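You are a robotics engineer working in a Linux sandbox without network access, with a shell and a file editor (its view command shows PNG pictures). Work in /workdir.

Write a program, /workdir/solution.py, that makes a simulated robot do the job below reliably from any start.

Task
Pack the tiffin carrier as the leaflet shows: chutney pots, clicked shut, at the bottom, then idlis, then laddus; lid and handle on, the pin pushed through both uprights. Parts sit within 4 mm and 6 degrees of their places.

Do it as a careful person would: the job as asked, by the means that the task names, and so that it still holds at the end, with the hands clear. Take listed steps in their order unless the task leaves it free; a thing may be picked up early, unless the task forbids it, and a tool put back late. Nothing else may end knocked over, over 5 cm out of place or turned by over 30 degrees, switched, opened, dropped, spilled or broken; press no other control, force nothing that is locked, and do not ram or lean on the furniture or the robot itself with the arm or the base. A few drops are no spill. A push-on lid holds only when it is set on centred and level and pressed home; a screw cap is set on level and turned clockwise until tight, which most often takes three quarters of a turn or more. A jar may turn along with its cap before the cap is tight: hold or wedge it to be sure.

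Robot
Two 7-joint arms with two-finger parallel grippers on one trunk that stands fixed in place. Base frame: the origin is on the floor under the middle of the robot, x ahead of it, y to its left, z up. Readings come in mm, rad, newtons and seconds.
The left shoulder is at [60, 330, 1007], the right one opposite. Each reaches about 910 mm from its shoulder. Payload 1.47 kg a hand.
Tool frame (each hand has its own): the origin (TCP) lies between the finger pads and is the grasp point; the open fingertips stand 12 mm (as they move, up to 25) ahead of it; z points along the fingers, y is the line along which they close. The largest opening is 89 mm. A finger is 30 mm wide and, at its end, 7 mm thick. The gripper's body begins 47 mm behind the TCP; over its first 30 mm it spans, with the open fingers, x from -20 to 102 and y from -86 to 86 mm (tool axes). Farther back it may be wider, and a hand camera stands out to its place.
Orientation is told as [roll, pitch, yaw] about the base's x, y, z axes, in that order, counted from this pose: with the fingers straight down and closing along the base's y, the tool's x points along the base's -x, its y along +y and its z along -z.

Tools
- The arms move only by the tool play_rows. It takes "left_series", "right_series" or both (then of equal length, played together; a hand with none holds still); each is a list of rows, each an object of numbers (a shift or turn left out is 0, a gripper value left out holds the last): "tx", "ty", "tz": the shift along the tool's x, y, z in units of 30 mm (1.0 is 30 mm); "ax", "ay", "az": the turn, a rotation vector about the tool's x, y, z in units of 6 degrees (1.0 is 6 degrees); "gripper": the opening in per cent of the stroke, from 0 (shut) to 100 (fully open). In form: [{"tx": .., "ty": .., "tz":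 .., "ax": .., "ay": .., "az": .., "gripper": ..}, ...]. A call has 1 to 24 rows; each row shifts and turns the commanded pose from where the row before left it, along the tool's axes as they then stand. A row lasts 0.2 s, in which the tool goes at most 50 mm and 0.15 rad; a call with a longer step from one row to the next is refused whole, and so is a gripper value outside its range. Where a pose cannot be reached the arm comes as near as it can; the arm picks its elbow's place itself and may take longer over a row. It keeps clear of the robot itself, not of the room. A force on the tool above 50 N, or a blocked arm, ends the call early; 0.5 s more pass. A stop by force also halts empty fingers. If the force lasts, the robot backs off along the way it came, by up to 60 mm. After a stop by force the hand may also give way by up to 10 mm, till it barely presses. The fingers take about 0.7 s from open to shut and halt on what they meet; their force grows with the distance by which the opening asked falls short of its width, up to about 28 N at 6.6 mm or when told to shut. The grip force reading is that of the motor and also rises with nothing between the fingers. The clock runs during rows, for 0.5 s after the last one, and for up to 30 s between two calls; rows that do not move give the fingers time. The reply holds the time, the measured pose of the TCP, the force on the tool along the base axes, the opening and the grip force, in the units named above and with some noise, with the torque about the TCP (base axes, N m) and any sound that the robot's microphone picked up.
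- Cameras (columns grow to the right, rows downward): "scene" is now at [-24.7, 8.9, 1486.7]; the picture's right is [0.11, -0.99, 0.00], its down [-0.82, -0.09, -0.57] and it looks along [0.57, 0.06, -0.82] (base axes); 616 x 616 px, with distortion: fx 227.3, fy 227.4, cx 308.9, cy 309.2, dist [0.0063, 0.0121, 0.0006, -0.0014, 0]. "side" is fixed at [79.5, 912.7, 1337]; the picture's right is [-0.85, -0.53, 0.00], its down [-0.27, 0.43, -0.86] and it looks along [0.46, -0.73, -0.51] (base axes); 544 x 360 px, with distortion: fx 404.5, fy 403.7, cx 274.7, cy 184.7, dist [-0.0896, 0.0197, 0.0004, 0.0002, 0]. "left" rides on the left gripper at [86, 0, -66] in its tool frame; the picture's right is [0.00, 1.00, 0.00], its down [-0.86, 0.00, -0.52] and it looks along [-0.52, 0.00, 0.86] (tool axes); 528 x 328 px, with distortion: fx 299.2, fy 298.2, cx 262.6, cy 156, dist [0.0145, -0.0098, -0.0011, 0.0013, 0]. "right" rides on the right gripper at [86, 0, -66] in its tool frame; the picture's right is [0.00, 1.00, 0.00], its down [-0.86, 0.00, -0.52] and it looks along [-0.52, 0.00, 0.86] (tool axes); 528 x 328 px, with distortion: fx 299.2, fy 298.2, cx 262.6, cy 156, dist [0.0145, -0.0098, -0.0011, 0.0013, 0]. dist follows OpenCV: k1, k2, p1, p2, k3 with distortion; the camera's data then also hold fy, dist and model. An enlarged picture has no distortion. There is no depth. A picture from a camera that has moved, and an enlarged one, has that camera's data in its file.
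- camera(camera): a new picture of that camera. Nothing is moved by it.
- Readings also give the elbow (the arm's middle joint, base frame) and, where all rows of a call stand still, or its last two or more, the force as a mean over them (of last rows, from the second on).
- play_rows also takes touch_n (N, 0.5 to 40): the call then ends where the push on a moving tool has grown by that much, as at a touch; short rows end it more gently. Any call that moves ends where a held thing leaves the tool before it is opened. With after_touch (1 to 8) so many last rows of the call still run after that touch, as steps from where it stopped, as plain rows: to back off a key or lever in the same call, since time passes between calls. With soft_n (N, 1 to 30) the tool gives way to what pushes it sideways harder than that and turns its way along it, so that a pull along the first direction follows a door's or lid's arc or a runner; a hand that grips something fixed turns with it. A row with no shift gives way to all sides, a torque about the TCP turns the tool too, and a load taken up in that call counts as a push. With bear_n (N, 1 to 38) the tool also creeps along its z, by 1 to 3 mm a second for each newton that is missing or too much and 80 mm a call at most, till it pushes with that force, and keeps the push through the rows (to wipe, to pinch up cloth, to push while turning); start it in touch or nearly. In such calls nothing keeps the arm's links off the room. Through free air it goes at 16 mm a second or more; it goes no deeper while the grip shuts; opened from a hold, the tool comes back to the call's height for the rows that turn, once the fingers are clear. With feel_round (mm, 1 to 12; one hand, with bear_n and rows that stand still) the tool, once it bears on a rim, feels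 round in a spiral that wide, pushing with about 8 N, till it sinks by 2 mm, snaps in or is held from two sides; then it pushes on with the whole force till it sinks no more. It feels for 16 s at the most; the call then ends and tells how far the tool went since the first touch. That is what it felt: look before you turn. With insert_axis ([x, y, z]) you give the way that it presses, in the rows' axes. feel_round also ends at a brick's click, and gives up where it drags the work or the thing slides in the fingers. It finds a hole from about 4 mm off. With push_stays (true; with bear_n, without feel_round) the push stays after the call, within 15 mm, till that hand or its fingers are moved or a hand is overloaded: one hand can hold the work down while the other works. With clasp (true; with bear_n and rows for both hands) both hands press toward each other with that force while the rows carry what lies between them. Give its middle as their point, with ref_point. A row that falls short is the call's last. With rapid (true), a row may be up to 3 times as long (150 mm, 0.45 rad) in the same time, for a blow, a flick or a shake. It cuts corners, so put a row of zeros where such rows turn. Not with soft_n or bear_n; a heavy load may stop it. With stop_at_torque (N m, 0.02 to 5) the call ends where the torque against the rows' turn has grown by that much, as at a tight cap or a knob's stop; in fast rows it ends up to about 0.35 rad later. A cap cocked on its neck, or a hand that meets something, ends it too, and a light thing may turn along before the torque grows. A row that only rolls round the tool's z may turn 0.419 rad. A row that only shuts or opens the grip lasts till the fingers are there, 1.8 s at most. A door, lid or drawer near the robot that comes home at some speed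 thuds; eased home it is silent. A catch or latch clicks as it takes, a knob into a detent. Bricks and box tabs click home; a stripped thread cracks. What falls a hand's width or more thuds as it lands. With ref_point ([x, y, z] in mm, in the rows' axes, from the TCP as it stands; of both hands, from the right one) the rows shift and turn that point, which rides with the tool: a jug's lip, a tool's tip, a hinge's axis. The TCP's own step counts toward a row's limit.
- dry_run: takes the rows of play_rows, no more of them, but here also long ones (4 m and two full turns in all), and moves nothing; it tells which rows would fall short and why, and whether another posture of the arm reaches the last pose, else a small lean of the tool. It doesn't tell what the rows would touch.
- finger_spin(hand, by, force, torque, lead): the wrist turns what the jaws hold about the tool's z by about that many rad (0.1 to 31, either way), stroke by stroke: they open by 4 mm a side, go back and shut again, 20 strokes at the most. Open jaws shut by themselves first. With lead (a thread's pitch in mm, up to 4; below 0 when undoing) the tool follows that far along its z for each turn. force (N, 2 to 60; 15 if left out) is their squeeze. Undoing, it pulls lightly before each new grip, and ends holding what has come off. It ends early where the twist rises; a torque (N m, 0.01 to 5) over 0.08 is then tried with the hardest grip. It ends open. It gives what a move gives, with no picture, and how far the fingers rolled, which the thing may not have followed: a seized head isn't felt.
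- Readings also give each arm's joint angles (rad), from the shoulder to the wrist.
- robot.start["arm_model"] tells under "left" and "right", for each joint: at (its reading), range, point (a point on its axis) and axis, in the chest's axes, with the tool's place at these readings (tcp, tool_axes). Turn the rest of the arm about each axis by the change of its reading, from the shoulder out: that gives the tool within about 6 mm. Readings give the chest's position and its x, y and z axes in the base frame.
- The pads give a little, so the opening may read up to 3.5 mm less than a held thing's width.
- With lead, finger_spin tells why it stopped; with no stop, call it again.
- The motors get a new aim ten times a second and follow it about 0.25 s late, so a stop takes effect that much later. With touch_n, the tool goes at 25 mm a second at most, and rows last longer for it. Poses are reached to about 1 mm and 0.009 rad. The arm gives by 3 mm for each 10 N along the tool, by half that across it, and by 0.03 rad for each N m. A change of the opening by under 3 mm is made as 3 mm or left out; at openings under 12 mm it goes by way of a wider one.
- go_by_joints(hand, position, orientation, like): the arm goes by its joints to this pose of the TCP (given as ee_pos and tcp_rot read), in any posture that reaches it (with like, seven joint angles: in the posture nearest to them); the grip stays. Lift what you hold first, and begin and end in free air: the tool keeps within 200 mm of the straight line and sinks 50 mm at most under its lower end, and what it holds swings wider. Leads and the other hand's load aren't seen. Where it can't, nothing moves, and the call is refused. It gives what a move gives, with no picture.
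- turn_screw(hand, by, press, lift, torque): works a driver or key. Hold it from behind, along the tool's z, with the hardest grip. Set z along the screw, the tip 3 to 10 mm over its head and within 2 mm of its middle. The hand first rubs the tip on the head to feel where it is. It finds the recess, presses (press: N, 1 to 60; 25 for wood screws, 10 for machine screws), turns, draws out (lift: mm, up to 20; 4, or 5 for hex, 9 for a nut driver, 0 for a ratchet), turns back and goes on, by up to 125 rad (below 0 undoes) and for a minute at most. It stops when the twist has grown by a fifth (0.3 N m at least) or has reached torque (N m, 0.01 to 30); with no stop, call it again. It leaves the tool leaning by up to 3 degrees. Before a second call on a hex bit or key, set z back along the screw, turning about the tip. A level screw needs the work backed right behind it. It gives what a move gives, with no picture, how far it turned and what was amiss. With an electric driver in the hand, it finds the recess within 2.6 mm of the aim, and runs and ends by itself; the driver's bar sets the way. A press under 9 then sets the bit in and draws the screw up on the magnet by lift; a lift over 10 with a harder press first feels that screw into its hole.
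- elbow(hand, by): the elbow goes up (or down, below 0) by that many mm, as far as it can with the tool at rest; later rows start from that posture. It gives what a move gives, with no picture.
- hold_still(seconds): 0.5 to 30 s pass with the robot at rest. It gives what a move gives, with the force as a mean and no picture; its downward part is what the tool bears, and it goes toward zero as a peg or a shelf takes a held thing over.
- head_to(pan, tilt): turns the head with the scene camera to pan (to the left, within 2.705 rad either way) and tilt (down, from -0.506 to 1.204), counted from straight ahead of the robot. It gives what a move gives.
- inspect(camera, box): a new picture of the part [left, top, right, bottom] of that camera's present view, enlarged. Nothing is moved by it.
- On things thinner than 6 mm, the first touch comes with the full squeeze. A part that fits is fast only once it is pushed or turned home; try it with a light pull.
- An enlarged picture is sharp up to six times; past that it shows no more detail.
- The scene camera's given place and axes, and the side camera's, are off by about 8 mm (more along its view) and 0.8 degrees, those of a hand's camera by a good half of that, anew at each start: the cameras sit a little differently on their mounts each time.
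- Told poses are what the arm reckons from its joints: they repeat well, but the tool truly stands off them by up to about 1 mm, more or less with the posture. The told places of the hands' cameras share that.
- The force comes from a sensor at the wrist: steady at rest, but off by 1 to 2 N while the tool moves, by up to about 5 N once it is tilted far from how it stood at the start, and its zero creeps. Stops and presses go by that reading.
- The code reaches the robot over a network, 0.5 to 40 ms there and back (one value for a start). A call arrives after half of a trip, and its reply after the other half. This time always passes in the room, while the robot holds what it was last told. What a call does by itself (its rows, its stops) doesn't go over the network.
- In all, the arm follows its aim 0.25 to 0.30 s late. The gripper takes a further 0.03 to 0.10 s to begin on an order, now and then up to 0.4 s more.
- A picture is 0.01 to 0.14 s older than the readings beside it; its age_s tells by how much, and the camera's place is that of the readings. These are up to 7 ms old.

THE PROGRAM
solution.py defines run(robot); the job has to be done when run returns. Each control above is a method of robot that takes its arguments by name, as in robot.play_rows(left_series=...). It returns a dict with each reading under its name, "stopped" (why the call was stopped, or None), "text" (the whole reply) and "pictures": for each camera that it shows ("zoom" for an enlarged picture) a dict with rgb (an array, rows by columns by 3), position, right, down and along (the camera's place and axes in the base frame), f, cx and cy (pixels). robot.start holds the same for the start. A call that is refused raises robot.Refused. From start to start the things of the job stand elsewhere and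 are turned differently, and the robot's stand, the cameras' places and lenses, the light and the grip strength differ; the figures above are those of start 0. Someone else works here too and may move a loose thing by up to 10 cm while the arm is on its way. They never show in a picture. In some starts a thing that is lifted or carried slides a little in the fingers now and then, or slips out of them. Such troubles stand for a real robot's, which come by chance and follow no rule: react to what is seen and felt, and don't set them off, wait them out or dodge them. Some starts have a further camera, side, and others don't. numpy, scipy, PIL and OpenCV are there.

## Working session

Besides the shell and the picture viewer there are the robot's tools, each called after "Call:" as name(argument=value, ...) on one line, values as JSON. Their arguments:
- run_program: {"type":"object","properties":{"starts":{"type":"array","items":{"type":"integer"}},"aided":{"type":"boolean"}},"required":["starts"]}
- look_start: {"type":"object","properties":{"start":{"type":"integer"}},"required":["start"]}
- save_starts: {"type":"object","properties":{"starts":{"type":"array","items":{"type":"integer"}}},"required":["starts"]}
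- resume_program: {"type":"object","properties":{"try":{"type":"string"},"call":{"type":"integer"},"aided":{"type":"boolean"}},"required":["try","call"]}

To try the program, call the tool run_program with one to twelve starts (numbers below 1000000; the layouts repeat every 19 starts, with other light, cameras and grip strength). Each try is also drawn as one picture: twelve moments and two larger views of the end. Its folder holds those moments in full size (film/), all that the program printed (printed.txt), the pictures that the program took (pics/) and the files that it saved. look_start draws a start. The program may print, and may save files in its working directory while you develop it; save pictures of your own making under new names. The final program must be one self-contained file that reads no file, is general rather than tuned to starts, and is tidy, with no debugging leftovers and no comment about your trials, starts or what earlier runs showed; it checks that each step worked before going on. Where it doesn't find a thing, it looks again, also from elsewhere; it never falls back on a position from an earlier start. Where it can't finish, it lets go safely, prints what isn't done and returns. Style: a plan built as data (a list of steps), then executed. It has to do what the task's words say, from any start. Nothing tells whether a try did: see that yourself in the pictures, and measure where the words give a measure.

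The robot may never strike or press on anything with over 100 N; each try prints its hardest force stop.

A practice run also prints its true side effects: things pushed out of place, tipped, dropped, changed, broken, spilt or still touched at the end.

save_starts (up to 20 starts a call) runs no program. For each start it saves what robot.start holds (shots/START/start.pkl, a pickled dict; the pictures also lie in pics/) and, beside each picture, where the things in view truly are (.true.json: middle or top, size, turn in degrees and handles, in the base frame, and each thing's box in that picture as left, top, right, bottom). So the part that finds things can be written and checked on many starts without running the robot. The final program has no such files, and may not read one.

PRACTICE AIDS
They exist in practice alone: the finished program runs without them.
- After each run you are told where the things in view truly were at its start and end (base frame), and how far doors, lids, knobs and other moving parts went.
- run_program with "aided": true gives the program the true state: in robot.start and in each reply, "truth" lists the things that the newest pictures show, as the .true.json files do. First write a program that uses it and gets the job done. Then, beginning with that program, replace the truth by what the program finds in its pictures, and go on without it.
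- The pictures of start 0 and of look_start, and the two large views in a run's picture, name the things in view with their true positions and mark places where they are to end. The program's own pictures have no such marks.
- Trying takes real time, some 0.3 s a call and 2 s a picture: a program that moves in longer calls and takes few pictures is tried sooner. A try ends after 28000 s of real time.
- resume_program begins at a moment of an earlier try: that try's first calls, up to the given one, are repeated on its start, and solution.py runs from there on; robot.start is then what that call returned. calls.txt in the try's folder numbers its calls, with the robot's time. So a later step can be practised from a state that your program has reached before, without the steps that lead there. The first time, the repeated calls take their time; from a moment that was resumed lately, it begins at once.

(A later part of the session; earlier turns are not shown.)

```bash
cd /workdir; cat src/e_world.py src/f_plan.py
```

```text
# ---------------------------------------------------------------- the cameras and what they have seen

TABLE_HEIGHT = 740.0                           # a first guess; the calibration measures it
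HEAD_TURN = {"pan": 0.1, "tilt": 0.95}
HEAD_STRIPS = ((-660, -160), (-220, 300), (240, 760))
CALIBRATION_LOOKS = ((380, 60, 0), (370, 60, 20), (370, 180, 20), (390, 180, 0), (370, 300, 20), (380, 300, 0))
MARGINS = {"frame": 2.5, "leaflet": 8.0, "wall": 8.0}
CAMERA_AXES = np.column_stack([[0.0, 1.0, 0.0], np.cross(GAZE, [0.0, 1.0, 0.0]), GAZE])


class Eyes:
    """Takes enlarged pictures, and knows how each camera sits and how it shows the table."""

    def __init__(self, robot):
        self.robot, self.lenses = robot, dict(robot.start["pictures"])
        self.mounting, self.tint, self.head = {}, {}, None

    def take(self, camera, box=None):
        rows, columns = self.lenses[camera]["rgb"].shape[:2]
        box = [0, 0, columns, rows] if box is None else [int(round(side)) for side in box]
        picture = self.robot.inspect(camera=camera, box=box)["pictures"]["zoom"]
        return View(picture, self.mounting.get(camera), self.tint.get(camera))

    def frame_on(self, camera, where, points):
        """A picture that just holds the points, by the camera that stands at that pose."""
        lens = self.lenses[camera]
        size = np.array(lens["rgb"].shape[1::-1], float)
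        local = where.inverse()(points)
        spots = np.array([lens["cx"], lens["cy"]]) + lens["f"] * local[:, :2] / np.maximum(local[:, 2:], 1.0)
        low, high = np.clip(spots.min(0), 0, size), np.clip(spots.max(0), 0, size)
        half = size * np.clip(((high - low) / size).max(), 1 / 6, 1.0) / 2
        middle = np.clip((low + high) / 2, half, size - half)
        return self.take(camera, [*(middle - half), *(middle + half)])

    def by_head(self):
        """The table from the head, in three pictures."""
        if self.head is None:
            self.robot.head_to(**HEAD_TURN)
            self.head = self.take("scene").told
        return [self.frame_on("scene", self.head, block([230, y0, TABLE_HEIGHT], [930, y1, TABLE_HEIGHT], 400))
                for y0, y1 in HEAD_STRIPS]

    def by_hand(self, arm, points=None, box=None):
        """A hand camera's picture of the points, or of a box of its view, with the fingers left out."""
        camera = arm.pose * Pose(LENS, CAMERA_AXES) * self.mounting.get(arm.side, Pose([0, 0, 0]))
        view = self.take(arm.side, box) if points is None else self.frame_on(arm.side, camera, points)
        view.tool, view.opening = arm.pose, arm.width
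        if box is None:
            view.hide([view.tool(block(*corners, 100)) for corners in finger_boxes(arm.width)], 0.5)
        return view

    def learn_tint(self, camera, views):
        self.tint[camera] = table_colour([view.rgb for view in views])
        for view in views:
            view.table = self.tint[camera]

    def calibrate(self, arm, target):
        """Calibrates an arm's camera over a spot of the table. Returns the views and the table's height."""
        views, fingers = [], None
        for distance, yaw, lean in CALIBRATION_LOOKS[::1 if arm.twist(arm.pose) < 0 else -1]:
            arm.go(viewpoint(target, distance, yaw, lean), opening=60.0)
            arm.tuck()
            views.append(self.by_hand(arm, box=[44, 0, 484, 273]))
            fingers = fingers or self.by_hand(arm, box=[114, 140, 414, 328])
        self.learn_tint(arm.side, views)
        self.mounting[arm.side], height = calibrate_hand(views, fingers, target)
        return views, height


def surround(clouds, margin):
    """The points of these clouds, spread out by a margin."""
    points = np.vstack(clouds)[::7]
    return np.vstack([points + margin * heading(angle) for angle in range(0, 360, 60)])


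class World:
    """The table and the things on it."""

    def __init__(self, top):
        self.top, self.things = top, []
        self.wall = Thing("wall", standing([600, top[:, 1].min() + 5.0, self.z]))

    @property
    def z(self):
        return self.top[0, 2]

    def loose(self, kind):
        return [thing for thing in self.things if thing.kind == kind and not thing.packed]

    def packed(self, *kinds):
        return [thing for thing in self.things if thing.packed and (not kinds or thing.kind in kinds)]

    @property
    def frame(self):
        return self.packed("frame")[0]

    @property
    def tier(self):
        """The uppermost of the frame, the tins in it and the lid."""
        return max(self.packed("frame", "tin", "lid"), key=lambda thing: thing.pose.p[2])

    @property
    def missing(self):
        """How many of each kind are not accounted for."""
        return {kind: sign.count - sum(thing.kind == kind for thing in self.things) for kind, sign in SIGNS.items()}

    @property
    def skyline(self):
        return self.z + (FRAME_HEIGHT + 34.0 if self.packed("handle") else FRAME_HEIGHT)

    def obstacles(self, place, but=None):
        """The things round a place, the nearest first: the points of each, and the margin to keep from them."""
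        found = []
        for thing in (thing for thing in [*self.things, self.wall] if thing is not but):
            cloud = np.vstack(thing.solids)
            cloud = cloud[np.linalg.norm((cloud - place)[:, :2], axis=1) < 100.0 + 1.2 * (cloud[:, 2] - place[2])]
            if len(cloud):
                found.append((cloud, MARGINS.get(thing.kind, -0.5)))
        return sorted(found, key=lambda entry: np.linalg.norm(entry[0] - place - 40.0 * UP, axis=1).min())

    def seat(self, kind, spot):
        """Where a thing belongs, given its spot in the frame."""
        middle = self.tier if kind in SMALL else self.frame
        place = Pose([*middle.pose.p[:2], self.z], self.frame.pose.R) * spot
        return Pose([*self.pot_at(place).pose.p[:2], place.p[2]], place.R) if kind == "cap" else place

    def pot_at(self, place):
        return min(self.packed("pot"), key=lambda pot: apart(pot.pose.p, place.p))

    def move_carrier(self, thing, pose):
        """Notes that a packed thing is now at that pose, and all others with it."""
        change = pose * thing.pose.inverse()
        for other in self.packed():
            other.pose = change * other.pose

    def measure_carrier(self, views, reach=6.0, turn=4.0):
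        """Measures the carrier by its uppermost tier and its uprights. Returns whether it was there."""
        tier, frame = self.tier, self.frame
        outline = {"frame": disc_outline, "tin": rim_outline, "lid": lid_outline}[tier.kind]
        pose, support, share = centre(views, outline, tier.pose, reach)
        if support < 0.4 or share * len(views) < 0.15:
            return False
        self.move_carrier(tier, pose)
        above = FRAME_FLOOR if tier is frame else pose.p[2] - self.z + (TIN_HEIGHT if tier.kind == "tin" else 6.0)
        outline = functools.partial(upright_outline, above=above)
        pose = search(best_view(views, frame.solids[1]), outline, spun(frame.pose, turn, 1.0))
        play = 0.01 if tier is frame else 1.0
        pose, support, share = fit(views, outline, pose, (play, play, 0, 0, 0, 3), reach=2.0)
        if support > 0.3 and share * len(views) > 0.25:
            self.move_carrier(frame, Pose(frame.pose.p, pose.R))
            frame.pose = pose
        return True

    def take_in(self, views, top=None):
        """Adds the missing things that the views show."""
        for view in views:
            for thing in self.packed() + self.loose("leaflet"):
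                view.hide([np.vstack(thing.solids)] if thing.kind == "leaflet" else thing.solids, 2.0)
        for thing in scan(views, self.top if top is None else top, self.missing, self.things):
            thing.packed = thing.kind == "frame"
            self.things.append(thing)
        for tray, thing in itertools.product(self.loose("tray"), self.things):
            if thing.kind in FOOD and not thing.packed:
                thing.pose = Pose(thing.pose.p, tray.pose.R)

    def room_chart(self, but):
        """A chart of how far each spot of the table lies from its edge and from all things but these."""
        chart = Chart(self.top.min(0) - 10, self.top.max(0) + 10, 2.0)
        free = cv2.fillConvexPoly(np.zeros(chart.shape, np.uint8), np.int32((self.top[:, :2] - chart.low) / 2.0), 1)
        for thing in self.things:
            if thing not in but:
                cv2.fillConvexPoly(free, np.int32(np.round((thing.footprint - chart.low) / 2.0)), 0)
        room = 2.0 * cv2.distanceTransform(free, cv2.DIST_L2, 5)
        return lambda places: sample(room, (np.asarray(places)[..., :2] - chart.low) / 2.0)
# ---------------------------------------------------------------- planning grasps

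LIFT = 55.0                                    # every grasp is entered and left by this much of straight way
EASY_REACH = 620.0                             # from a shoulder, seen from above
CARRIER_YAW = -90.0                            # the pin then goes in from the right
ALL_ROUND = tuple(range(0, 360, 15))


@dataclass(frozen=True)
class Grip:
    """How a kind of thing is held."""
    width: float
    height: float                              # of the grasp point, over the thing's origin
    tips: float                                # how far the fingertips reach past the grasp point
    stations: tuple = ((0, 0, 0),)             # x and y of the grasp point, and the tool's yaw
    spins: tuple = ALL_ROUND                   # turns that leave the thing as it was
    leans: tuple = (0, -4, 4, -8, 8, -12, 12, -16, 16, -22, 22)
    rolls: tuple = (0,)
    shifts: tuple = (0,)                       # of the fingers along their own width
    ground: float = -99.0                      # the fingertips' corners stay above this height
    room: float = 16.0                         # the fingers come down this much wider than the thing
    release: float = 16.0                      # and let go this much wider

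    def holds(self):
        """The ways to hold the thing, as the tool's pose in the thing's frame."""
        for (x, y, yaw), lean, roll, shift in itertools.product(self.stations, self.leans, self.rolls, self.shifts):
            hold = tool_pose([x, y, self.height], yaw, lean, roll) * Pose([shift, 0, self.tips - tip_ahead(self.width)])
            lowest = hold([[-12, 0, tip_ahead(self.width)], [12, 0, tip_ahead(self.width)]])[:, 2].min()
            yield hold.raised(max(0.0, self.ground - lowest))


RIM_STATIONS = tuple((*(57.2 * heading(azimuth))[:2], azimuth + side) for azimuth in range(60, 121, 15) for side in (-90, 90))
GRIPS = {
    "frame": Grip(3, 162, 14, ((UPRIGHT, 0, 90), (UPRIGHT, 0, -90)), (0, 180), (0, -10, 10, -20, 20), room=26),
    "tin": Grip(6, 36, 12, RIM_STATIONS, (0, 180), (0, -10, 10, -20, 20), room=22),
    "pot": Grip(44, 22, 8, shifts=(-3, 3), release=5),
    "cap": Grip(49.5, 4, 3, shifts=(-3, 3), ground=0.8, room=14, release=4.5),
    "idli": Grip(48, 13, 7, spins=tuple(range(0, 360, 36)), shifts=(-2.5, 2.5), ground=4, room=9, release=4),
    "laddu": Grip(38, 17, 7, spins=tuple(range(0, 360, 36)), shifts=(-4, 4), room=10, release=4),
    "lid": Grip(48, 15, 3.5, leans=(0, -6, 6, -12, 12), ground=10),
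    "handle": Grip(18, BAR_HEIGHT, 15, spins=(0, 180), leans=(0, -10, 10), rolls=(0, -10, 10, -20, 20), room=20),
    "pin": Grip(16, 0, 10, ((-5, 0, 180),), (0,), (0, -10, 10), (0, -10, 10), room=18, release=12),
}


@dataclass
class Move:
    """One thing's way from where it is to a place."""
    arm: Arm
    thing: Thing
    grasp: Pose                                # the tool in the thing's frame
    spin: Pose                                 # the thing in the frame of its place
    cost: float


def clearance(tool, boxes, cloud):
    """How far the points stay from these boxes of the tool frame; below 0 some lie inside."""
    local = np.float32(tool.R.T @ (cloud - tool.p).T)
    local = local[:, np.all((local.T > boxes[:, 0].min(0) - 20) & (local.T < boxes[:, 1].max(0) + 20), 1)]
    if local.size == 0:
        return 20.0
    middles, halves = np.float32(boxes.mean(1)).T, np.float32(boxes[:, 1] - boxes[:, 0]).T / 2
    outside = np.abs(local[:, None] - middles[..., None]) - halves[..., None]
    deepest = float(outside.max(0).min())
    return deepest if deepest < 0 else float(np.sqrt(np.sum(np.maximum(outside, 0) ** 2, 0).min()))


@functools.lru_cache(maxsize=32)
def hand_boxes(opening):
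    return np.vstack([finger_boxes(opening), BODY_BOXES])


def cruising(world, tool, load=None):
    """The tool's pose raised till the fingers, and a load given in the tool frame, pass over everything."""
    points = block([-16, -40, 0], [16, 40, 25], 100) if load is None else np.vstack([load, [0, 0, 25]])
    return tool.raised(world.skyline + 13.0 - tool(points)[:, 2].min())


def crowding(tool, boxes, obstacles):
    """How tight it is for the hand among the obstacles; infinite where it comes within the margin of one."""
    cost = 0.0
    for cloud, margin in obstacles:
        gap = clearance(tool, boxes, cloud) - margin
        if gap < 0.0:
            return np.inf
        cost += max(0.0, 8.0 / (gap + 1.5) - 0.5)
    return cost


def straining(world, arm, tool, load, obstacles):
    """How hard it is for an arm to come down to a tool pose with that load; infinite where it cannot."""
    slack = min(arm.slack(tool), arm.slack(tool.raised(LIFT)))
    if slack < 3.0:
        return np.inf
    high, cost = cruising(world, tool, load), 40.0 / (slack + 5.0)
    inward = arm.within_reach(high).p - high.p
    if not inward.any():
        return cost
    boxes = np.vstack([hand_boxes(60.0), [[load.min(0), load.max(0)]]])
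    return cost + 0.02 * np.linalg.norm(inward) + crowding(tool.raised(LIFT + 10).shifted(inward), boxes, obstacles)


def plan_move(world, arms, thing, place, spins=None):
    """The least awkward way to bring a thing to a place in one grasp, or None."""
    def cheapest(pose, turns, opening, obstacles, budget):
        """For each arm, the cost and the turn of the best way to hold the thing at that pose."""
        choice, boxes = {arm: (budget[arm], None) for arm in arms if budget[arm] > 0}, hand_boxes(opening)
        for turn in (standing([0, 0, 0], angle) for angle in turns if choice):
            tool = pose * turn * hold
            tight = crowding(tool, boxes, obstacles)
            for arm in (arm for arm in choice if tight < choice[arm][0]):
                cost = tight + straining(world, arm, tool, load, obstacles)
                choice[arm] = (cost, turn) if cost < choice[arm][0] else choice[arm]
        return {arm: found for arm, found in choice.items() if found[1]}

    grip, best = GRIPS[thing.kind], None
    at_pick, at_place = world.obstacles(thing.pose.p, thing), world.obstacles(place.p, thing)
    spins = spins or (ALL_ROUND if thing.kind in ROUND else grip.spins)
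    arms = [arm for arm in arms if max(apart(pose.p, arm.shoulder) for pose in (thing.pose, place)) < 860.0]
    for hold in grip.holds():
        load, ceiling = hold.inverse()(np.vstack(SOLIDS[thing.kind])[::5]), best.cost if best else 1e3
        base = {arm: 0.08 * hold.tilt + 0.01 * max(0.0, apart(thing.pose.p, arm.shoulder) - 500.0) for arm in arms}
        placing = cheapest(place, spins, grip.width + grip.release, at_place, {arm: ceiling - base[arm] for arm in arms})
        budget = {arm: ceiling - base[arm] - placing[arm][0] if arm in placing else 0.0 for arm in arms}
        for arm, (picking, at) in cheapest(thing.pose, grip.spins, grip.width + grip.room, at_pick, budget).items():
            cost = base[arm] + placing[arm][0] + picking
            if best is None or cost < best.cost:
                best = Move(arm, thing, at * hold, placing[arm][1] * at.inverse(), cost)
    return best


def free_spots(world, arms, thing):
    """Places on the table where a thing could be set down to be taken anew, the best first."""
    places = world.frame.pose.p + square(300, 20)
    room = world.room_chart([thing])(places) - np.linalg.norm(np.vstack(SOLIDS[thing.kind])[:, :2], axis=1).max()
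    stretch = np.array([max(apart(place, arm.shoulder) for arm in arms) for place in places])
    costs = np.maximum(stretch - EASY_REACH, 0) + 3 * np.maximum(30 - room, 0) + 0.1 * np.linalg.norm(places - thing.pose.p, axis=1)
    return [standing(places[k], CARRIER_YAW) for k in np.argsort(costs) if room[k] > 8.0]


def carrier_spot(world, arms):
    """Where the carrier should stand for both hands to work on it; the way there has to be free."""
    start = world.frame.pose.p
    room = world.room_chart(world.packed())
    places = start + square(200, 5)
    ways = start + np.linspace(0, 1, 25)[:, None, None] * (places - start)
    radius = 68.0 if world.packed("tin") else 64.5
    free = room(ways).min(0) >= min(radius + 4.0, room(start[None])[0] - 0.5)
    costs = sum(np.maximum(np.linalg.norm((places - arm.shoulder)[:, :2], axis=1) - EASY_REACH, 0) ** 2 / 50 for arm in arms)
    costs += np.maximum(radius + 25 - room(places), 0) ** 2 / 20 + 0.05 * np.linalg.norm(places - start, axis=1)
    costs[len(places) // 2] -= 12.0
    return standing(places[np.where(free, costs, np.inf).argmin()], CARRIER_YAW)


def plan_carry(world, arms, goal):
    """The arm, its hold on an upright, and the carrier's poses on the way to goal; or None."""
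    start, grip, best = world.frame.pose, GRIPS["frame"], (np.inf, None)
    obstacles = [np.vstack(thing.solids) for thing in world.things if not thing.packed]
    for turn in (wrap(goal.yaw - start.yaw, 180), wrap(goal.yaw - start.yaw + 180, 360)):
        rows = max(np.linalg.norm(goal.p - start.p) / 10.0, abs(turn) / 4.0)
        way = [standing(start.p + s * (goal.p - start.p), start.yaw + s * turn) for s in [0, *gently(rows)]]
        for arm, hold, spin in itertools.product(arms, grip.holds(), grip.spins):
            hold = standing([0, 0, 0], spin) * hold
            tools = [pose * hold for pose in way]
            slack = min(arm.slack(tool) for tool in [*tools[::2], tools[0].raised(40), tools[-1].raised(40)])
            cost = 40.0 / (slack + 5.0) + 0.15 * hold.tilt + 0.01 * abs(turn) if slack > 3.0 else np.inf
            if cost < best[0] and min(clearance(tool, hand_boxes(30), c) for tool in tools[::3] for c in obstacles) > 8.0:
                best = (cost, (arm, hold, way))
    return best[1]


def lookouts(world, arm, target, obstacles):
    """Two poses from which an arm's camera sees a spot of the carrier from directions far apart."""
    poses = [viewpoint(target, 300.0, yaw, lean) for yaw in range(100, 261, 20) for lean in range(-10, 81, 10)]
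    poses = [pose for pose in poses if arm.slack(pose) > 10.0 and cruising(world, pose).p[2] < pose.p[2]
             and all(clearance(pose, hand_boxes(STROKE), cloud) >= 15.0 for cloud in obstacles)]

    def worth(pair):
        first, second = (world.frame.pose.R.T @ pose.R @ GAZE for pose in pair)
        return abs(np.cross(first, second)[0]) + 1.2 * min(abs(first[0]), abs(second[0]), 0.5)

    if len(poses) < 2:
        raise Trouble(f"the {arm.side} hand finds no place to watch from")
    return sorted(max(itertools.combinations(poses, 2), key=worth), key=lambda pose: pose.angle_to(arm.pose))
```

```bash
cd /workdir; cat src/g_job.py
```

```text
# ---------------------------------------------------------------- the job

@dataclass
class Load:
    """A thing in a hand."""
    arm: Arm
    thing: Thing
    inside: Pose                               # the thing in the tool frame
    taken_at: Pose                             # the tool's pose when it gripped

    @property
    def points(self):
        return self.inside(np.vstack(SOLIDS[self.thing.kind])[::5])


class Job:
    """The robot at its table. The public methods are the actions of the plan."""

    def __init__(self, robot):
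        readings = dict(robot.start)
        self.arms = [Arm(robot, readings, side) for side in ("left", "right")]
        self.eyes, self.world, self.load = Eyes(robot), None, None
        self.attempt = 0

    # ---- moving about

    def _park(self, arm):
        home = np.array([380.0, np.sign(arm.shoulder[1]) * 340.0, 1200.0])
        if np.linalg.norm(arm.pose.p - home) < 30.0:
            return
        if self.world is None and abs(arm.aim.p[1]) > 450.0:
            arm.swing_up(home[2] + 60.0)       # the hand may hang over the wall beside the table, or behind it
        goal = tool_pose(home, 120.0 if arm.twist(arm.pose) < 0 else 240.0)
        arm.drive(self._flight(arm, goal))
        arm.tuck()

    def _flight(self, arm, goal):
        """Rows that lead up, across over everything, and down to a pose."""
        if self.world is None:
            return arm.route(goal)
        load = self.load.points if self.load and self.load.arm is arm else None
        ends = [arm.within_reach(max(pose, cruising(self.world, pose, load), key=lambda p: p.p[2])) for pose in (arm.aim, goal)]
        stops = [pose for pose, end in zip(ends, (arm.aim, goal)) if np.linalg.norm(pose.p - end.p) > 3.0]
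        rows = arm.route(*stops, goal)
        return [arm.within_reach(row) for row in rows[:-1]] + [goal]

    def _travel(self, arm, goal, opening=None):
        for other in self.arms:
            if other is not arm:
                self._park(other)
        nearby = apart(arm.aim.p, goal.p) < 12.0 and arm.aim.angle_to(goal) < 8.0
        arm.drive(arm.route(goal) if nearby else self._flight(arm, goal), opening)
        if cruising(self.world, goal).p[2] < goal.p[2] + 5.0:
            arm.tuck()

    def _hover(self, arm, tool, higher=0.0, opening=None):
        """Goes to the height of passage over a tool pose."""
        load = self.load.points if self.load else None
        self._travel(arm, arm.within_reach(cruising(self.world, tool, load).raised(higher)), opening)

    # ---- looking

    def look_at_table(self, _step):
        """Calibrates the cameras and finds the things."""
        self.world = None
        for arm in self.arms[::-1]:
            self._park(arm)
        self.eyes.mounting.clear()
        tiles = self.eyes.by_head()
        self.eyes.learn_tint("scene", tiles)
        front = table_top(tiles, TABLE_HEIGHT)[:, 0].min()
        middle = np.array([np.clip(front + 170.0, 430.0, 530.0) + 25.0 * self.attempt, 60.0, TABLE_HEIGHT])
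        views, heights = [], []
        for arm in self.arms:
            seen, height = self.eyes.calibrate(arm, middle + [0, np.sign(arm.shoulder[1]) * 235.0, 0])
            views, heights = views + seen[::2], heights + [height]
            self._park(arm)
        middle[2] = np.mean(heights)
        self.eyes.mounting["scene"] = calibrate_head(tiles, views, middle)
        self.world = World(table_top(tiles, middle[2]))
        self.world.take_in(tiles)
        for kind, count in self.world.missing.items():
            if count:
                self._look_around(kind)
        if not self.world.packed("frame"):
            raise Trouble("the frame was not found")

    def _look_around(self, kind):
        """Looks for missing things with the hand cameras, from all over the table."""
        front = self.world.top[:, 0].min()
        for y, x, yaw in ((120, 350, 180), (450, 350, 120), (450, 120, 240), (120, 120, 180),
                          (-100, 120, 180), (-350, 120, 120), (-350, 350, 240), (-100, 350, 180)):
            if not self.world.missing[kind]:
                return
            arm = self.arms[y < 0]
            self._travel(arm, arm.within_reach(viewpoint([front + x, y, self.world.z], 380.0, yaw, 22.0)), STROKE)
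            self.world.take_in([self.eyes.by_hand(arm)])

    def _survey(self):
        """Finds the carrier and all loose things anew."""
        for arm in self.arms:
            self._park(arm)
        tiles, world = self.eyes.by_head(), self.world
        frame = world.packed("frame")
        world.things = world.loose("leaflet") + (world.packed() if world.packed("tin") else [])
        if world.packed() and not world.measure_carrier(tiles, 9.0):
            world.measure_carrier(tiles, 110.0, 45.0)
        world.take_in(tiles)
        if not world.packed():
            world.things += frame
        self._face_frame()

    def _face_frame(self):
        """The frame looks the same from both ends; its x is taken to point to the side of the pin's knob."""
        frame = self.world.frame
        if not self.world.packed("pot") and abs(wrap(frame.pose.yaw - CARRIER_YAW)) > 90.0:
            frame.pose = frame.pose * standing([0, 0, 0], 180.0)

    def _look_at_carrier(self, arm, reach=7.0, turn=4.0):
        """A picture of the carrier from where the hand is, by which the carrier and the hand's load are measured."""
        world, load = self.world, self.load
        clouds = [world.tier.pose(circle(TIN_OUTER, TIN_HEIGHT if world.tier.kind == "tin" else 4.0, 1.0))]
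        if arm.pose.p[2] > world.skyline:
            clouds.append(world.frame.pose(block([-64, -8, 170], [64, 8, 180])))
        view = self.eyes.by_hand(arm, surround(clouds + ([arm.pose(load.points)] if load else []), 8.0))
        if load:
            self._measure_load([view])
            view.hide(load.thing.solids, 1.5)
        if not world.measure_carrier([view], reach, turn):
            raise Trouble("the carrier is not where it was")
        return view

    def _measure_load(self, views):
        load = self.load
        kind, tool = load.thing.kind, load.arm.pose
        pose = search(views[0], OUTLINES[kind], tool * load.inside, square(4.5, 1.5, [tool.R[:, 0], UP]), step=1.5)
        pose, support, _ = fit(views, OUTLINES[kind], pose, GRIPS[kind].play, reach=2.0)
        if support * min(1.0, 4 * colour_share(views, kind, pose)) < 0.7 * SIGNS[kind].sure:
            raise Trouble(f"the {kind} is not in the fingers as it should be")
        load.thing.pose, load.inside = pose, tool.inverse() * pose

    def _find(self, arm, thing, reach=8.0, turn=6.0):
        """Measures a thing from where the hand is. Returns whether it was there."""
        view = self.eyes.by_hand(arm, surround(thing.solids, reach + 6.0))
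        view.hide([solid for other in self.world.packed(*SMALL) if other is not thing and other.pose.p[2] > thing.pose.p[2] + 5
                   and other.pose.p[2] < thing.pose.p[2] + 40 for solid in other.solids])
        pose, sureness = locate([view], thing.kind, thing.pose, reach, turn)
        if sureness > 0.85 * SIGNS[thing.kind].sure:
            thing.pose = pose
        return sureness > 0.85 * SIGNS[thing.kind].sure

    # ---- taking and giving

    def _close(self, arm, kind):
        """Shuts the fingers on a thing: fully on a hard one, and on food till they just hold it."""
        width = GRIPS[kind].width
        if kind not in FOOD:
            arm.grip(0.0, wait=1)
            if abs(arm.width - width) > (2.0 if kind == "frame" else 3.5):
                raise Trouble(f"the fingers did not close on the {kind}")
            return
        asked = width - 2.3
        for _ in range(4):
            arm.grip(asked, wait=3)
            squeeze = self._steady_squeeze(arm)
            if squeeze > 1.3:
                return
            asked -= 1.3 if squeeze < 0.4 else 0.7
            arm.grip(asked + 9.0)
        raise Trouble(f"the fingers did not find the {kind}")

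    @staticmethod
    def _steady_squeeze(arm):
        before = arm.squeeze
        for _ in range(4):
            arm.force()
            if abs(arm.squeeze - before) < 0.6:
                break
            before = arm.squeeze
        return arm.squeeze

    def _holding(self):
        arm, kind = self.load.arm, self.load.thing.kind
        return arm.squeeze > 0.5 and arm.width > GRIPS[kind].width - (2.0 if kind == "frame" else 8.0 if kind in FOOD else 4.0)

    def _pick(self, move):
        arm, thing, grip = move.arm, move.thing, GRIPS[move.thing.kind]
        self._travel(arm, (thing.pose * move.grasp).raised(LIFT), grip.width + grip.room)
        if not self._find(arm, thing):
            raise Trouble(f"the {thing.kind} is not where it was")
        goal = thing.pose * move.grasp
        if arm.feel(goal, via=[goal.raised(LIFT - 8.0)]) > 2.5:
            raise Trouble(f"the fingers met something on their way to the {thing.kind}")
        self._close(arm, thing.kind)
        inside = arm.pose.inverse() * thing.pose
        inside.p[1] = move.grasp.inverse().p[1]
        self.load = Load(arm, thing, inside, arm.pose)
        arm.go(arm.aim.raised(LIFT), speed=120.0)
        if not self._holding():
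            raise Trouble(f"the {thing.kind} slipped from the fingers")

    def _let_go(self, rise=LIFT):
        load, self.load = self.load, None
        load.thing.pose = load.arm.pose * load.inside
        load.thing.pose = standing(load.thing.pose.p, load.thing.pose.yaw)
        load.arm.grip(load.arm.width + GRIPS[load.thing.kind].release, wait=1)
        load.arm.go(load.arm.within_reach(load.arm.aim.raised(rise)), speed=120.0)

    def _set_down(self, goal):
        """Sets the load down on the table with the tool at that pose."""
        arm, soft = self.load.arm, self.load.thing.kind in FOOD
        self._travel(arm, goal.raised(LIFT))
        arm.feel(goal, 2.5 if soft else 4.0, beyond=0.0 if soft else 3.0)
        self._let_go()

    def recover(self):
        """Puts back what is held, clears the hands and looks at the table again."""
        for arm in self.arms:
            arm.aim = arm.pose
            if self.world and arm.aim.p[2] < self.world.skyline + 20.0 and not (self.load and self.load.arm is arm):
                arm.follow(arm.route(arm.within_reach(arm.aim.raised(LIFT)), speed=80.0))
        if self.load and self._holding():
            arm = self.load.arm
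            arm.follow(arm.route(arm.within_reach(arm.aim.raised(20.0)), speed=80.0))
            self._set_down(self.load.taken_at)
        self.load = None
        if self.world:
            self._survey()

    # ---- the steps

    def stand_carrier(self, _step):
        """Carries the frame, with what is in it, to where both hands can work on it."""
        world, goal = self.world, carrier_spot(self.world, self.arms)
        if apart(goal.p, world.frame.pose.p) > 1.0 or abs(wrap(goal.yaw - world.frame.pose.yaw, 180)) > 8.0:
            for looked in (False, True):
                plan = plan_carry(world, self.arms, goal)
                if plan is None:
                    raise Trouble("no hand can carry the frame")
                arm, hold, way = plan
                self._hover(arm, way[0] * hold, 0.0 if looked else 30.0, GRIPS["frame"].room)
                self._look_at_carrier(arm)
            start = world.frame.pose * hold
            if arm.feel(start, via=[start.raised(36.0)]) > 2.5:
                raise Trouble("the fingers met something on their way to the upright")
            self._close(arm, "frame")
            try:
                arm.drive(arm.route(start.raised(6.0), speed=20.0) + [(pose * hold).raised(6.0) for pose in way[1:]])
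            finally:
                arm.feel(arm.aim.raised(start.p[2] - arm.aim.p[2] - 1.0), beyond=6.0)
                arm.grip(GRIPS["frame"].room, wait=1)
                moved = arm.pose * hold.inverse()
                world.move_carrier(world.frame, standing([*moved.p[:2], world.z], moved.yaw))
            self._hover(arm, arm.aim, 30.0)
            self._look_at_carrier(arm, 9.0, 8.0)
        self._face_frame()

    def _choose(self, step):
        """The easiest way to bring a thing to the step's place; one that is out of reach is fetched first."""
        world = self.world
        if not world.loose(step.kind):
            self._look_around(step.kind)
        things = sorted(world.loose(step.kind), key=lambda thing: apart(thing.pose.p, world.frame.pose.p))
        if not things:
            raise Trouble(f"no {step.kind} was found")
        for thing in things[:1] if world.frame.gap_to(things[0].pose.p) < 0 else things:
            move = plan_move(world, self.arms, thing, world.seat(step.kind, step.spot))
            if move:
                return move
        for place in free_spots(world, self.arms, things[0])[:12:3]:
            move = plan_move(world, self.arms, things[0], place.raised(16.0 if step.kind == "pin" else 0.0))
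            if move:
                self._pick(move)
                self._set_down(place * move.spin * self.load.inside.inverse())
                move = plan_move(world, self.arms, things[0], world.seat(step.kind, step.spot))
                if move:
                    return move
        raise Trouble(f"no hand can bring the {step.kind} to its place")

    def _aim(self, step, move):
        """The tool's pose that puts the load in its place."""
        return self.world.seat(step.kind, step.spot) * move.spin * self.load.inside.inverse()

    def _sight(self, step, move):
        """Measures the load and its place from where the hand is."""
        view = self._look_at_carrier(move.arm)
        if step.kind == "cap" and move.arm.pose.p[2] < self.world.skyline:
            pot = self.world.pot_at(self.world.seat(step.kind, step.spot))
            view.hide([solid for cap in self.world.packed("cap") for solid in cap.solids])
            pose, sureness = locate([view], "pot", pot.pose, 3.0, 0.0)
            pot.pose = pose if sureness > SIGNS["pot"].sure else pot.pose

    def _lower(self, step, move):
        """Lowers the load into its place, and tries a little aside where it comes to rest too high."""
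        arm, world, soft = move.arm, self.world, step.kind in FOOD
        for nudge in NUDGES[step.kind in SMALL]:
            goal = self._aim(step, move).shifted(world.frame.pose.R @ nudge)
            inward = unit((world.tier.pose.p - goal.p) * [1, 1, 0] + 1e-9) * (2.0 if step.kind in SMALL else 0.0)
            height = arm.aim.p[2] - goal.p[2]
            arm.settle(goal.raised(min(height, LIFT) if step.kind in SMALL else height).shifted(inward))
            via = [goal.raised(11.0).shifted(inward)] if inward.any() and height > 15.0 else []
            short = arm.feel(goal.raised(0.5 if soft else 0.0), 2.5 if soft else 4.0, 0.0 if soft else 6.0, via)
            if short < (5.0 if step.kind == "cap" else 3.0):
                return
            arm.go(arm.aim.raised(max(8.0, LIFT - short) if step.kind in SMALL else 8.0), speed=80.0)
            self._measure_load([self.eyes.by_hand(arm, surround([arm.pose(self.load.points)], 8.0))])
        raise Trouble(f"the {step.kind} does not go down into its place")

    def _snap_shut(self, arm, cap):
        """Presses a cap that lies on its pot home with the shut fingers."""
        yaw, lean, _ = tool_angles(arm.aim)
        tool = tool_pose(cap.pose([0, 0, CAP_HEIGHT]), yaw, lean) * Pose([np.clip(2.0 * lean, -10, 10), 0, -tip_ahead(0.0)])
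        self._travel(arm, tool.raised(LIFT), 0.0)
        snapped = abs(arm.feel(tool, beyond=6.0)) < 6.0 and arm.press((16.0, 22.0, 28.0))
        arm.go(arm.aim.raised(LIFT), speed=120.0)
        arm.grip(60.0)
        if not snapped:
            raise Trouble("the cap does not click shut")

    def _check(self, arm, thing, step):
        """Looks whether a thing sits in its place, and counts it as packed if so."""
        place = self.world.seat(step.kind, step.spot)
        thing.pose = Pose([*thing.pose.p[:2], place.p[2]], thing.pose.R)
        if not self._find(arm, thing):
            raise Trouble(f"the {step.kind} is not seen in its place")
        if apart(thing.pose.p, place.p) > TOLERANCE:
            raise Trouble(f"the {step.kind} sits {apart(thing.pose.p, place.p):.1f} mm from its place")
        thing.packed = True

    def pack(self, step):
        """Brings a thing to its place in the carrier."""
        move = self._choose(step)
        arm = move.arm
        if step.kind not in SMALL:
            self._hover(arm, self.world.seat(step.kind, step.spot) * move.spin * move.grasp, 25.0, 60.0)
            self._look_at_carrier(arm)
        self._pick(move)
        self._hover(arm, self._aim(step, move))
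        self._sight(step, move)
        if step.kind in SMALL:
            self._travel(arm, self._aim(step, move).raised(LIFT))
            self._sight(step, move)
        self._lower(step, move)
        shut = step.kind != "cap" or arm.press((14.0, 19.0))
        self._let_go()
        if not shut:
            self._snap_shut(arm, move.thing)
        self._check(arm, move.thing, step)

    def _watch_pin(self, watcher):
        """Measures the pin and the uprights with the other hand's camera. Returns their poses."""
        world, load = self.world, self.load
        hand = [load.arm.pose(block(*corners, 8.0)) for corners in hand_boxes(load.arm.width)]
        spot, views = world.frame.pose([30, 0, HOLE_HEIGHT]), []
        for pose in lookouts(world, watcher, spot, [np.vstack(hand), *world.obstacles(but=load.thing)]):
            watcher.drive(self._flight(watcher, pose), STROKE)
            views.append(self.eyes.by_hand(watcher, world.frame.pose(block([-75, -15, 140], [150, 15, 190], 50))))
            views[-1].hide(hand)
        outline = functools.partial(upright_outline, above=HOLE_HEIGHT - 5.5)
        frame, support, _ = fit(views, outline, world.frame.pose, (2, 2, 2, 0, 0, 2))
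        pin = load.arm.pose * load.inside
        pin = search(views[0], shaft_outline, pin, square(6, 1.5, [UP]), step=1.5)
        pin, pin_support, _ = fit(views, shaft_outline, pin, (3, 3, 3, 0, 3, 3))
        if min(support, pin_support) < 0.3:
            raise Trouble("the pin and the holes are not seen clearly")
        return pin, frame

    def lock(self, step):
        """Pushes the pin through both uprights."""
        world, move = self.world, self._choose(step)
        arm, watcher = move.arm, self.arms[move.arm is self.arms[0]]
        self._hover(arm, world.seat("pin", step.spot) * move.spin * move.grasp, 25.0, 60.0)
        self._look_at_carrier(arm)
        self._pick(move)
        drawn = Pose([-(PIN_TIP - step.spot.p[0] + UPRIGHT + 12.0), 0, 0])
        self._travel(arm, world.seat("pin", step.spot) * drawn * self.load.inside.inverse())
        pin, frame = self._watch_pin(watcher)
        goal = frame * step.spot * pin.inverse() * arm.pose
        along = (frame * step.spot).R[:, 0]
        arm.settle(goal.shifted(drawn.p[0] * along))
        free = arm.force()
        for depth in (20.0, 124.0, 146.0, -drawn.p[0]):
            short = arm.feel(goal.shifted((drawn.p[0] + depth) * along), 4.0)
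            print("pin", depth, short, arm.force() - free)
        self._let_go()
        self._check(arm, move.thing, step)

    def clear_hands(self, _step):
        for arm in self.arms:
            self._park(arm)


# ---------------------------------------------------------------- the plan

TOLERANCE = 3.0
ATTEMPTS = 5
NUDGES = {                                     # in the frame's axes, for large things and for small ones
    False: [(0, 0, 0), (1.5, 0, 0), (-1.5, 0, 0), (0, 2, 0), (0, -2, 0), (3, 0, 0), (-3, 0, 0)],
    True: [(0, 0, 0), (0, 0, 0)],
}


@dataclass(frozen=True)
class Step:
    name: str
    action: object
    kind: str = None
    spot: Pose = None                          # the thing's place in the frame


def tin(level):
    return Step(f"put tin {level + 1} in the frame", Job.pack, "tin", Pose([0, 0, FRAME_FLOOR + level * TIN_PITCH]))


def three(verb, kind, level, radius, over_floor=0.0):
    height = FRAME_FLOOR + level * TIN_PITCH + TIN_FLOOR + over_floor
    return [Step(f"{verb} {kind} {number}", Job.pack, kind, standing(radius * heading(azimuth) + height * UP, azimuth))
            for number, azimuth in enumerate((90, 210, 330), 1)]


PLAN = [
    Step("look at the table", Job.look_at_table),
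    Step("stand the frame within reach", Job.stand_carrier),
    tin(0),
    *three("pack", "pot", 0, 29.6),
    *three("click on", "cap", 0, 29.6, POT_HEIGHT - 5.0),
    Step("stand the carrier within reach of the tray", Job.stand_carrier),
    tin(1),
    *three("pack", "idli", 1, 29.3),
    tin(2),
    *three("pack", "laddu", 2, 24.0),
    Step("put the lid on", Job.pack, "lid", Pose([0, 0, 135.0])),
    Step("put the handle on", Job.pack, "handle", Pose([0, 0, 154.0])),
    Step("push the pin through", Job.lock, "pin", standing([82.5, 0, HOLE_HEIGHT], 180.0)),
    Step("clear the hands", Job.clear_hands),
]


def carry_out(job, step):
    """Tries a step till it is done. Returns whether it is."""
    for job.attempt in range(ATTEMPTS):
        try:
            if job.attempt:
                job.recover()
            step.action(job, step)
            return True
        except Trouble as trouble:
            print(f"{step.name}: {trouble}")
    return False


def run(robot):
    job = Job(robot)
    for number, step in enumerate(PLAN):
        if not carry_out(job, step):
            print("Not done:", "; ".join(rest.name for rest in PLAN[number:]))
            job.recover()
            return
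    print("The carrier is packed.")
```

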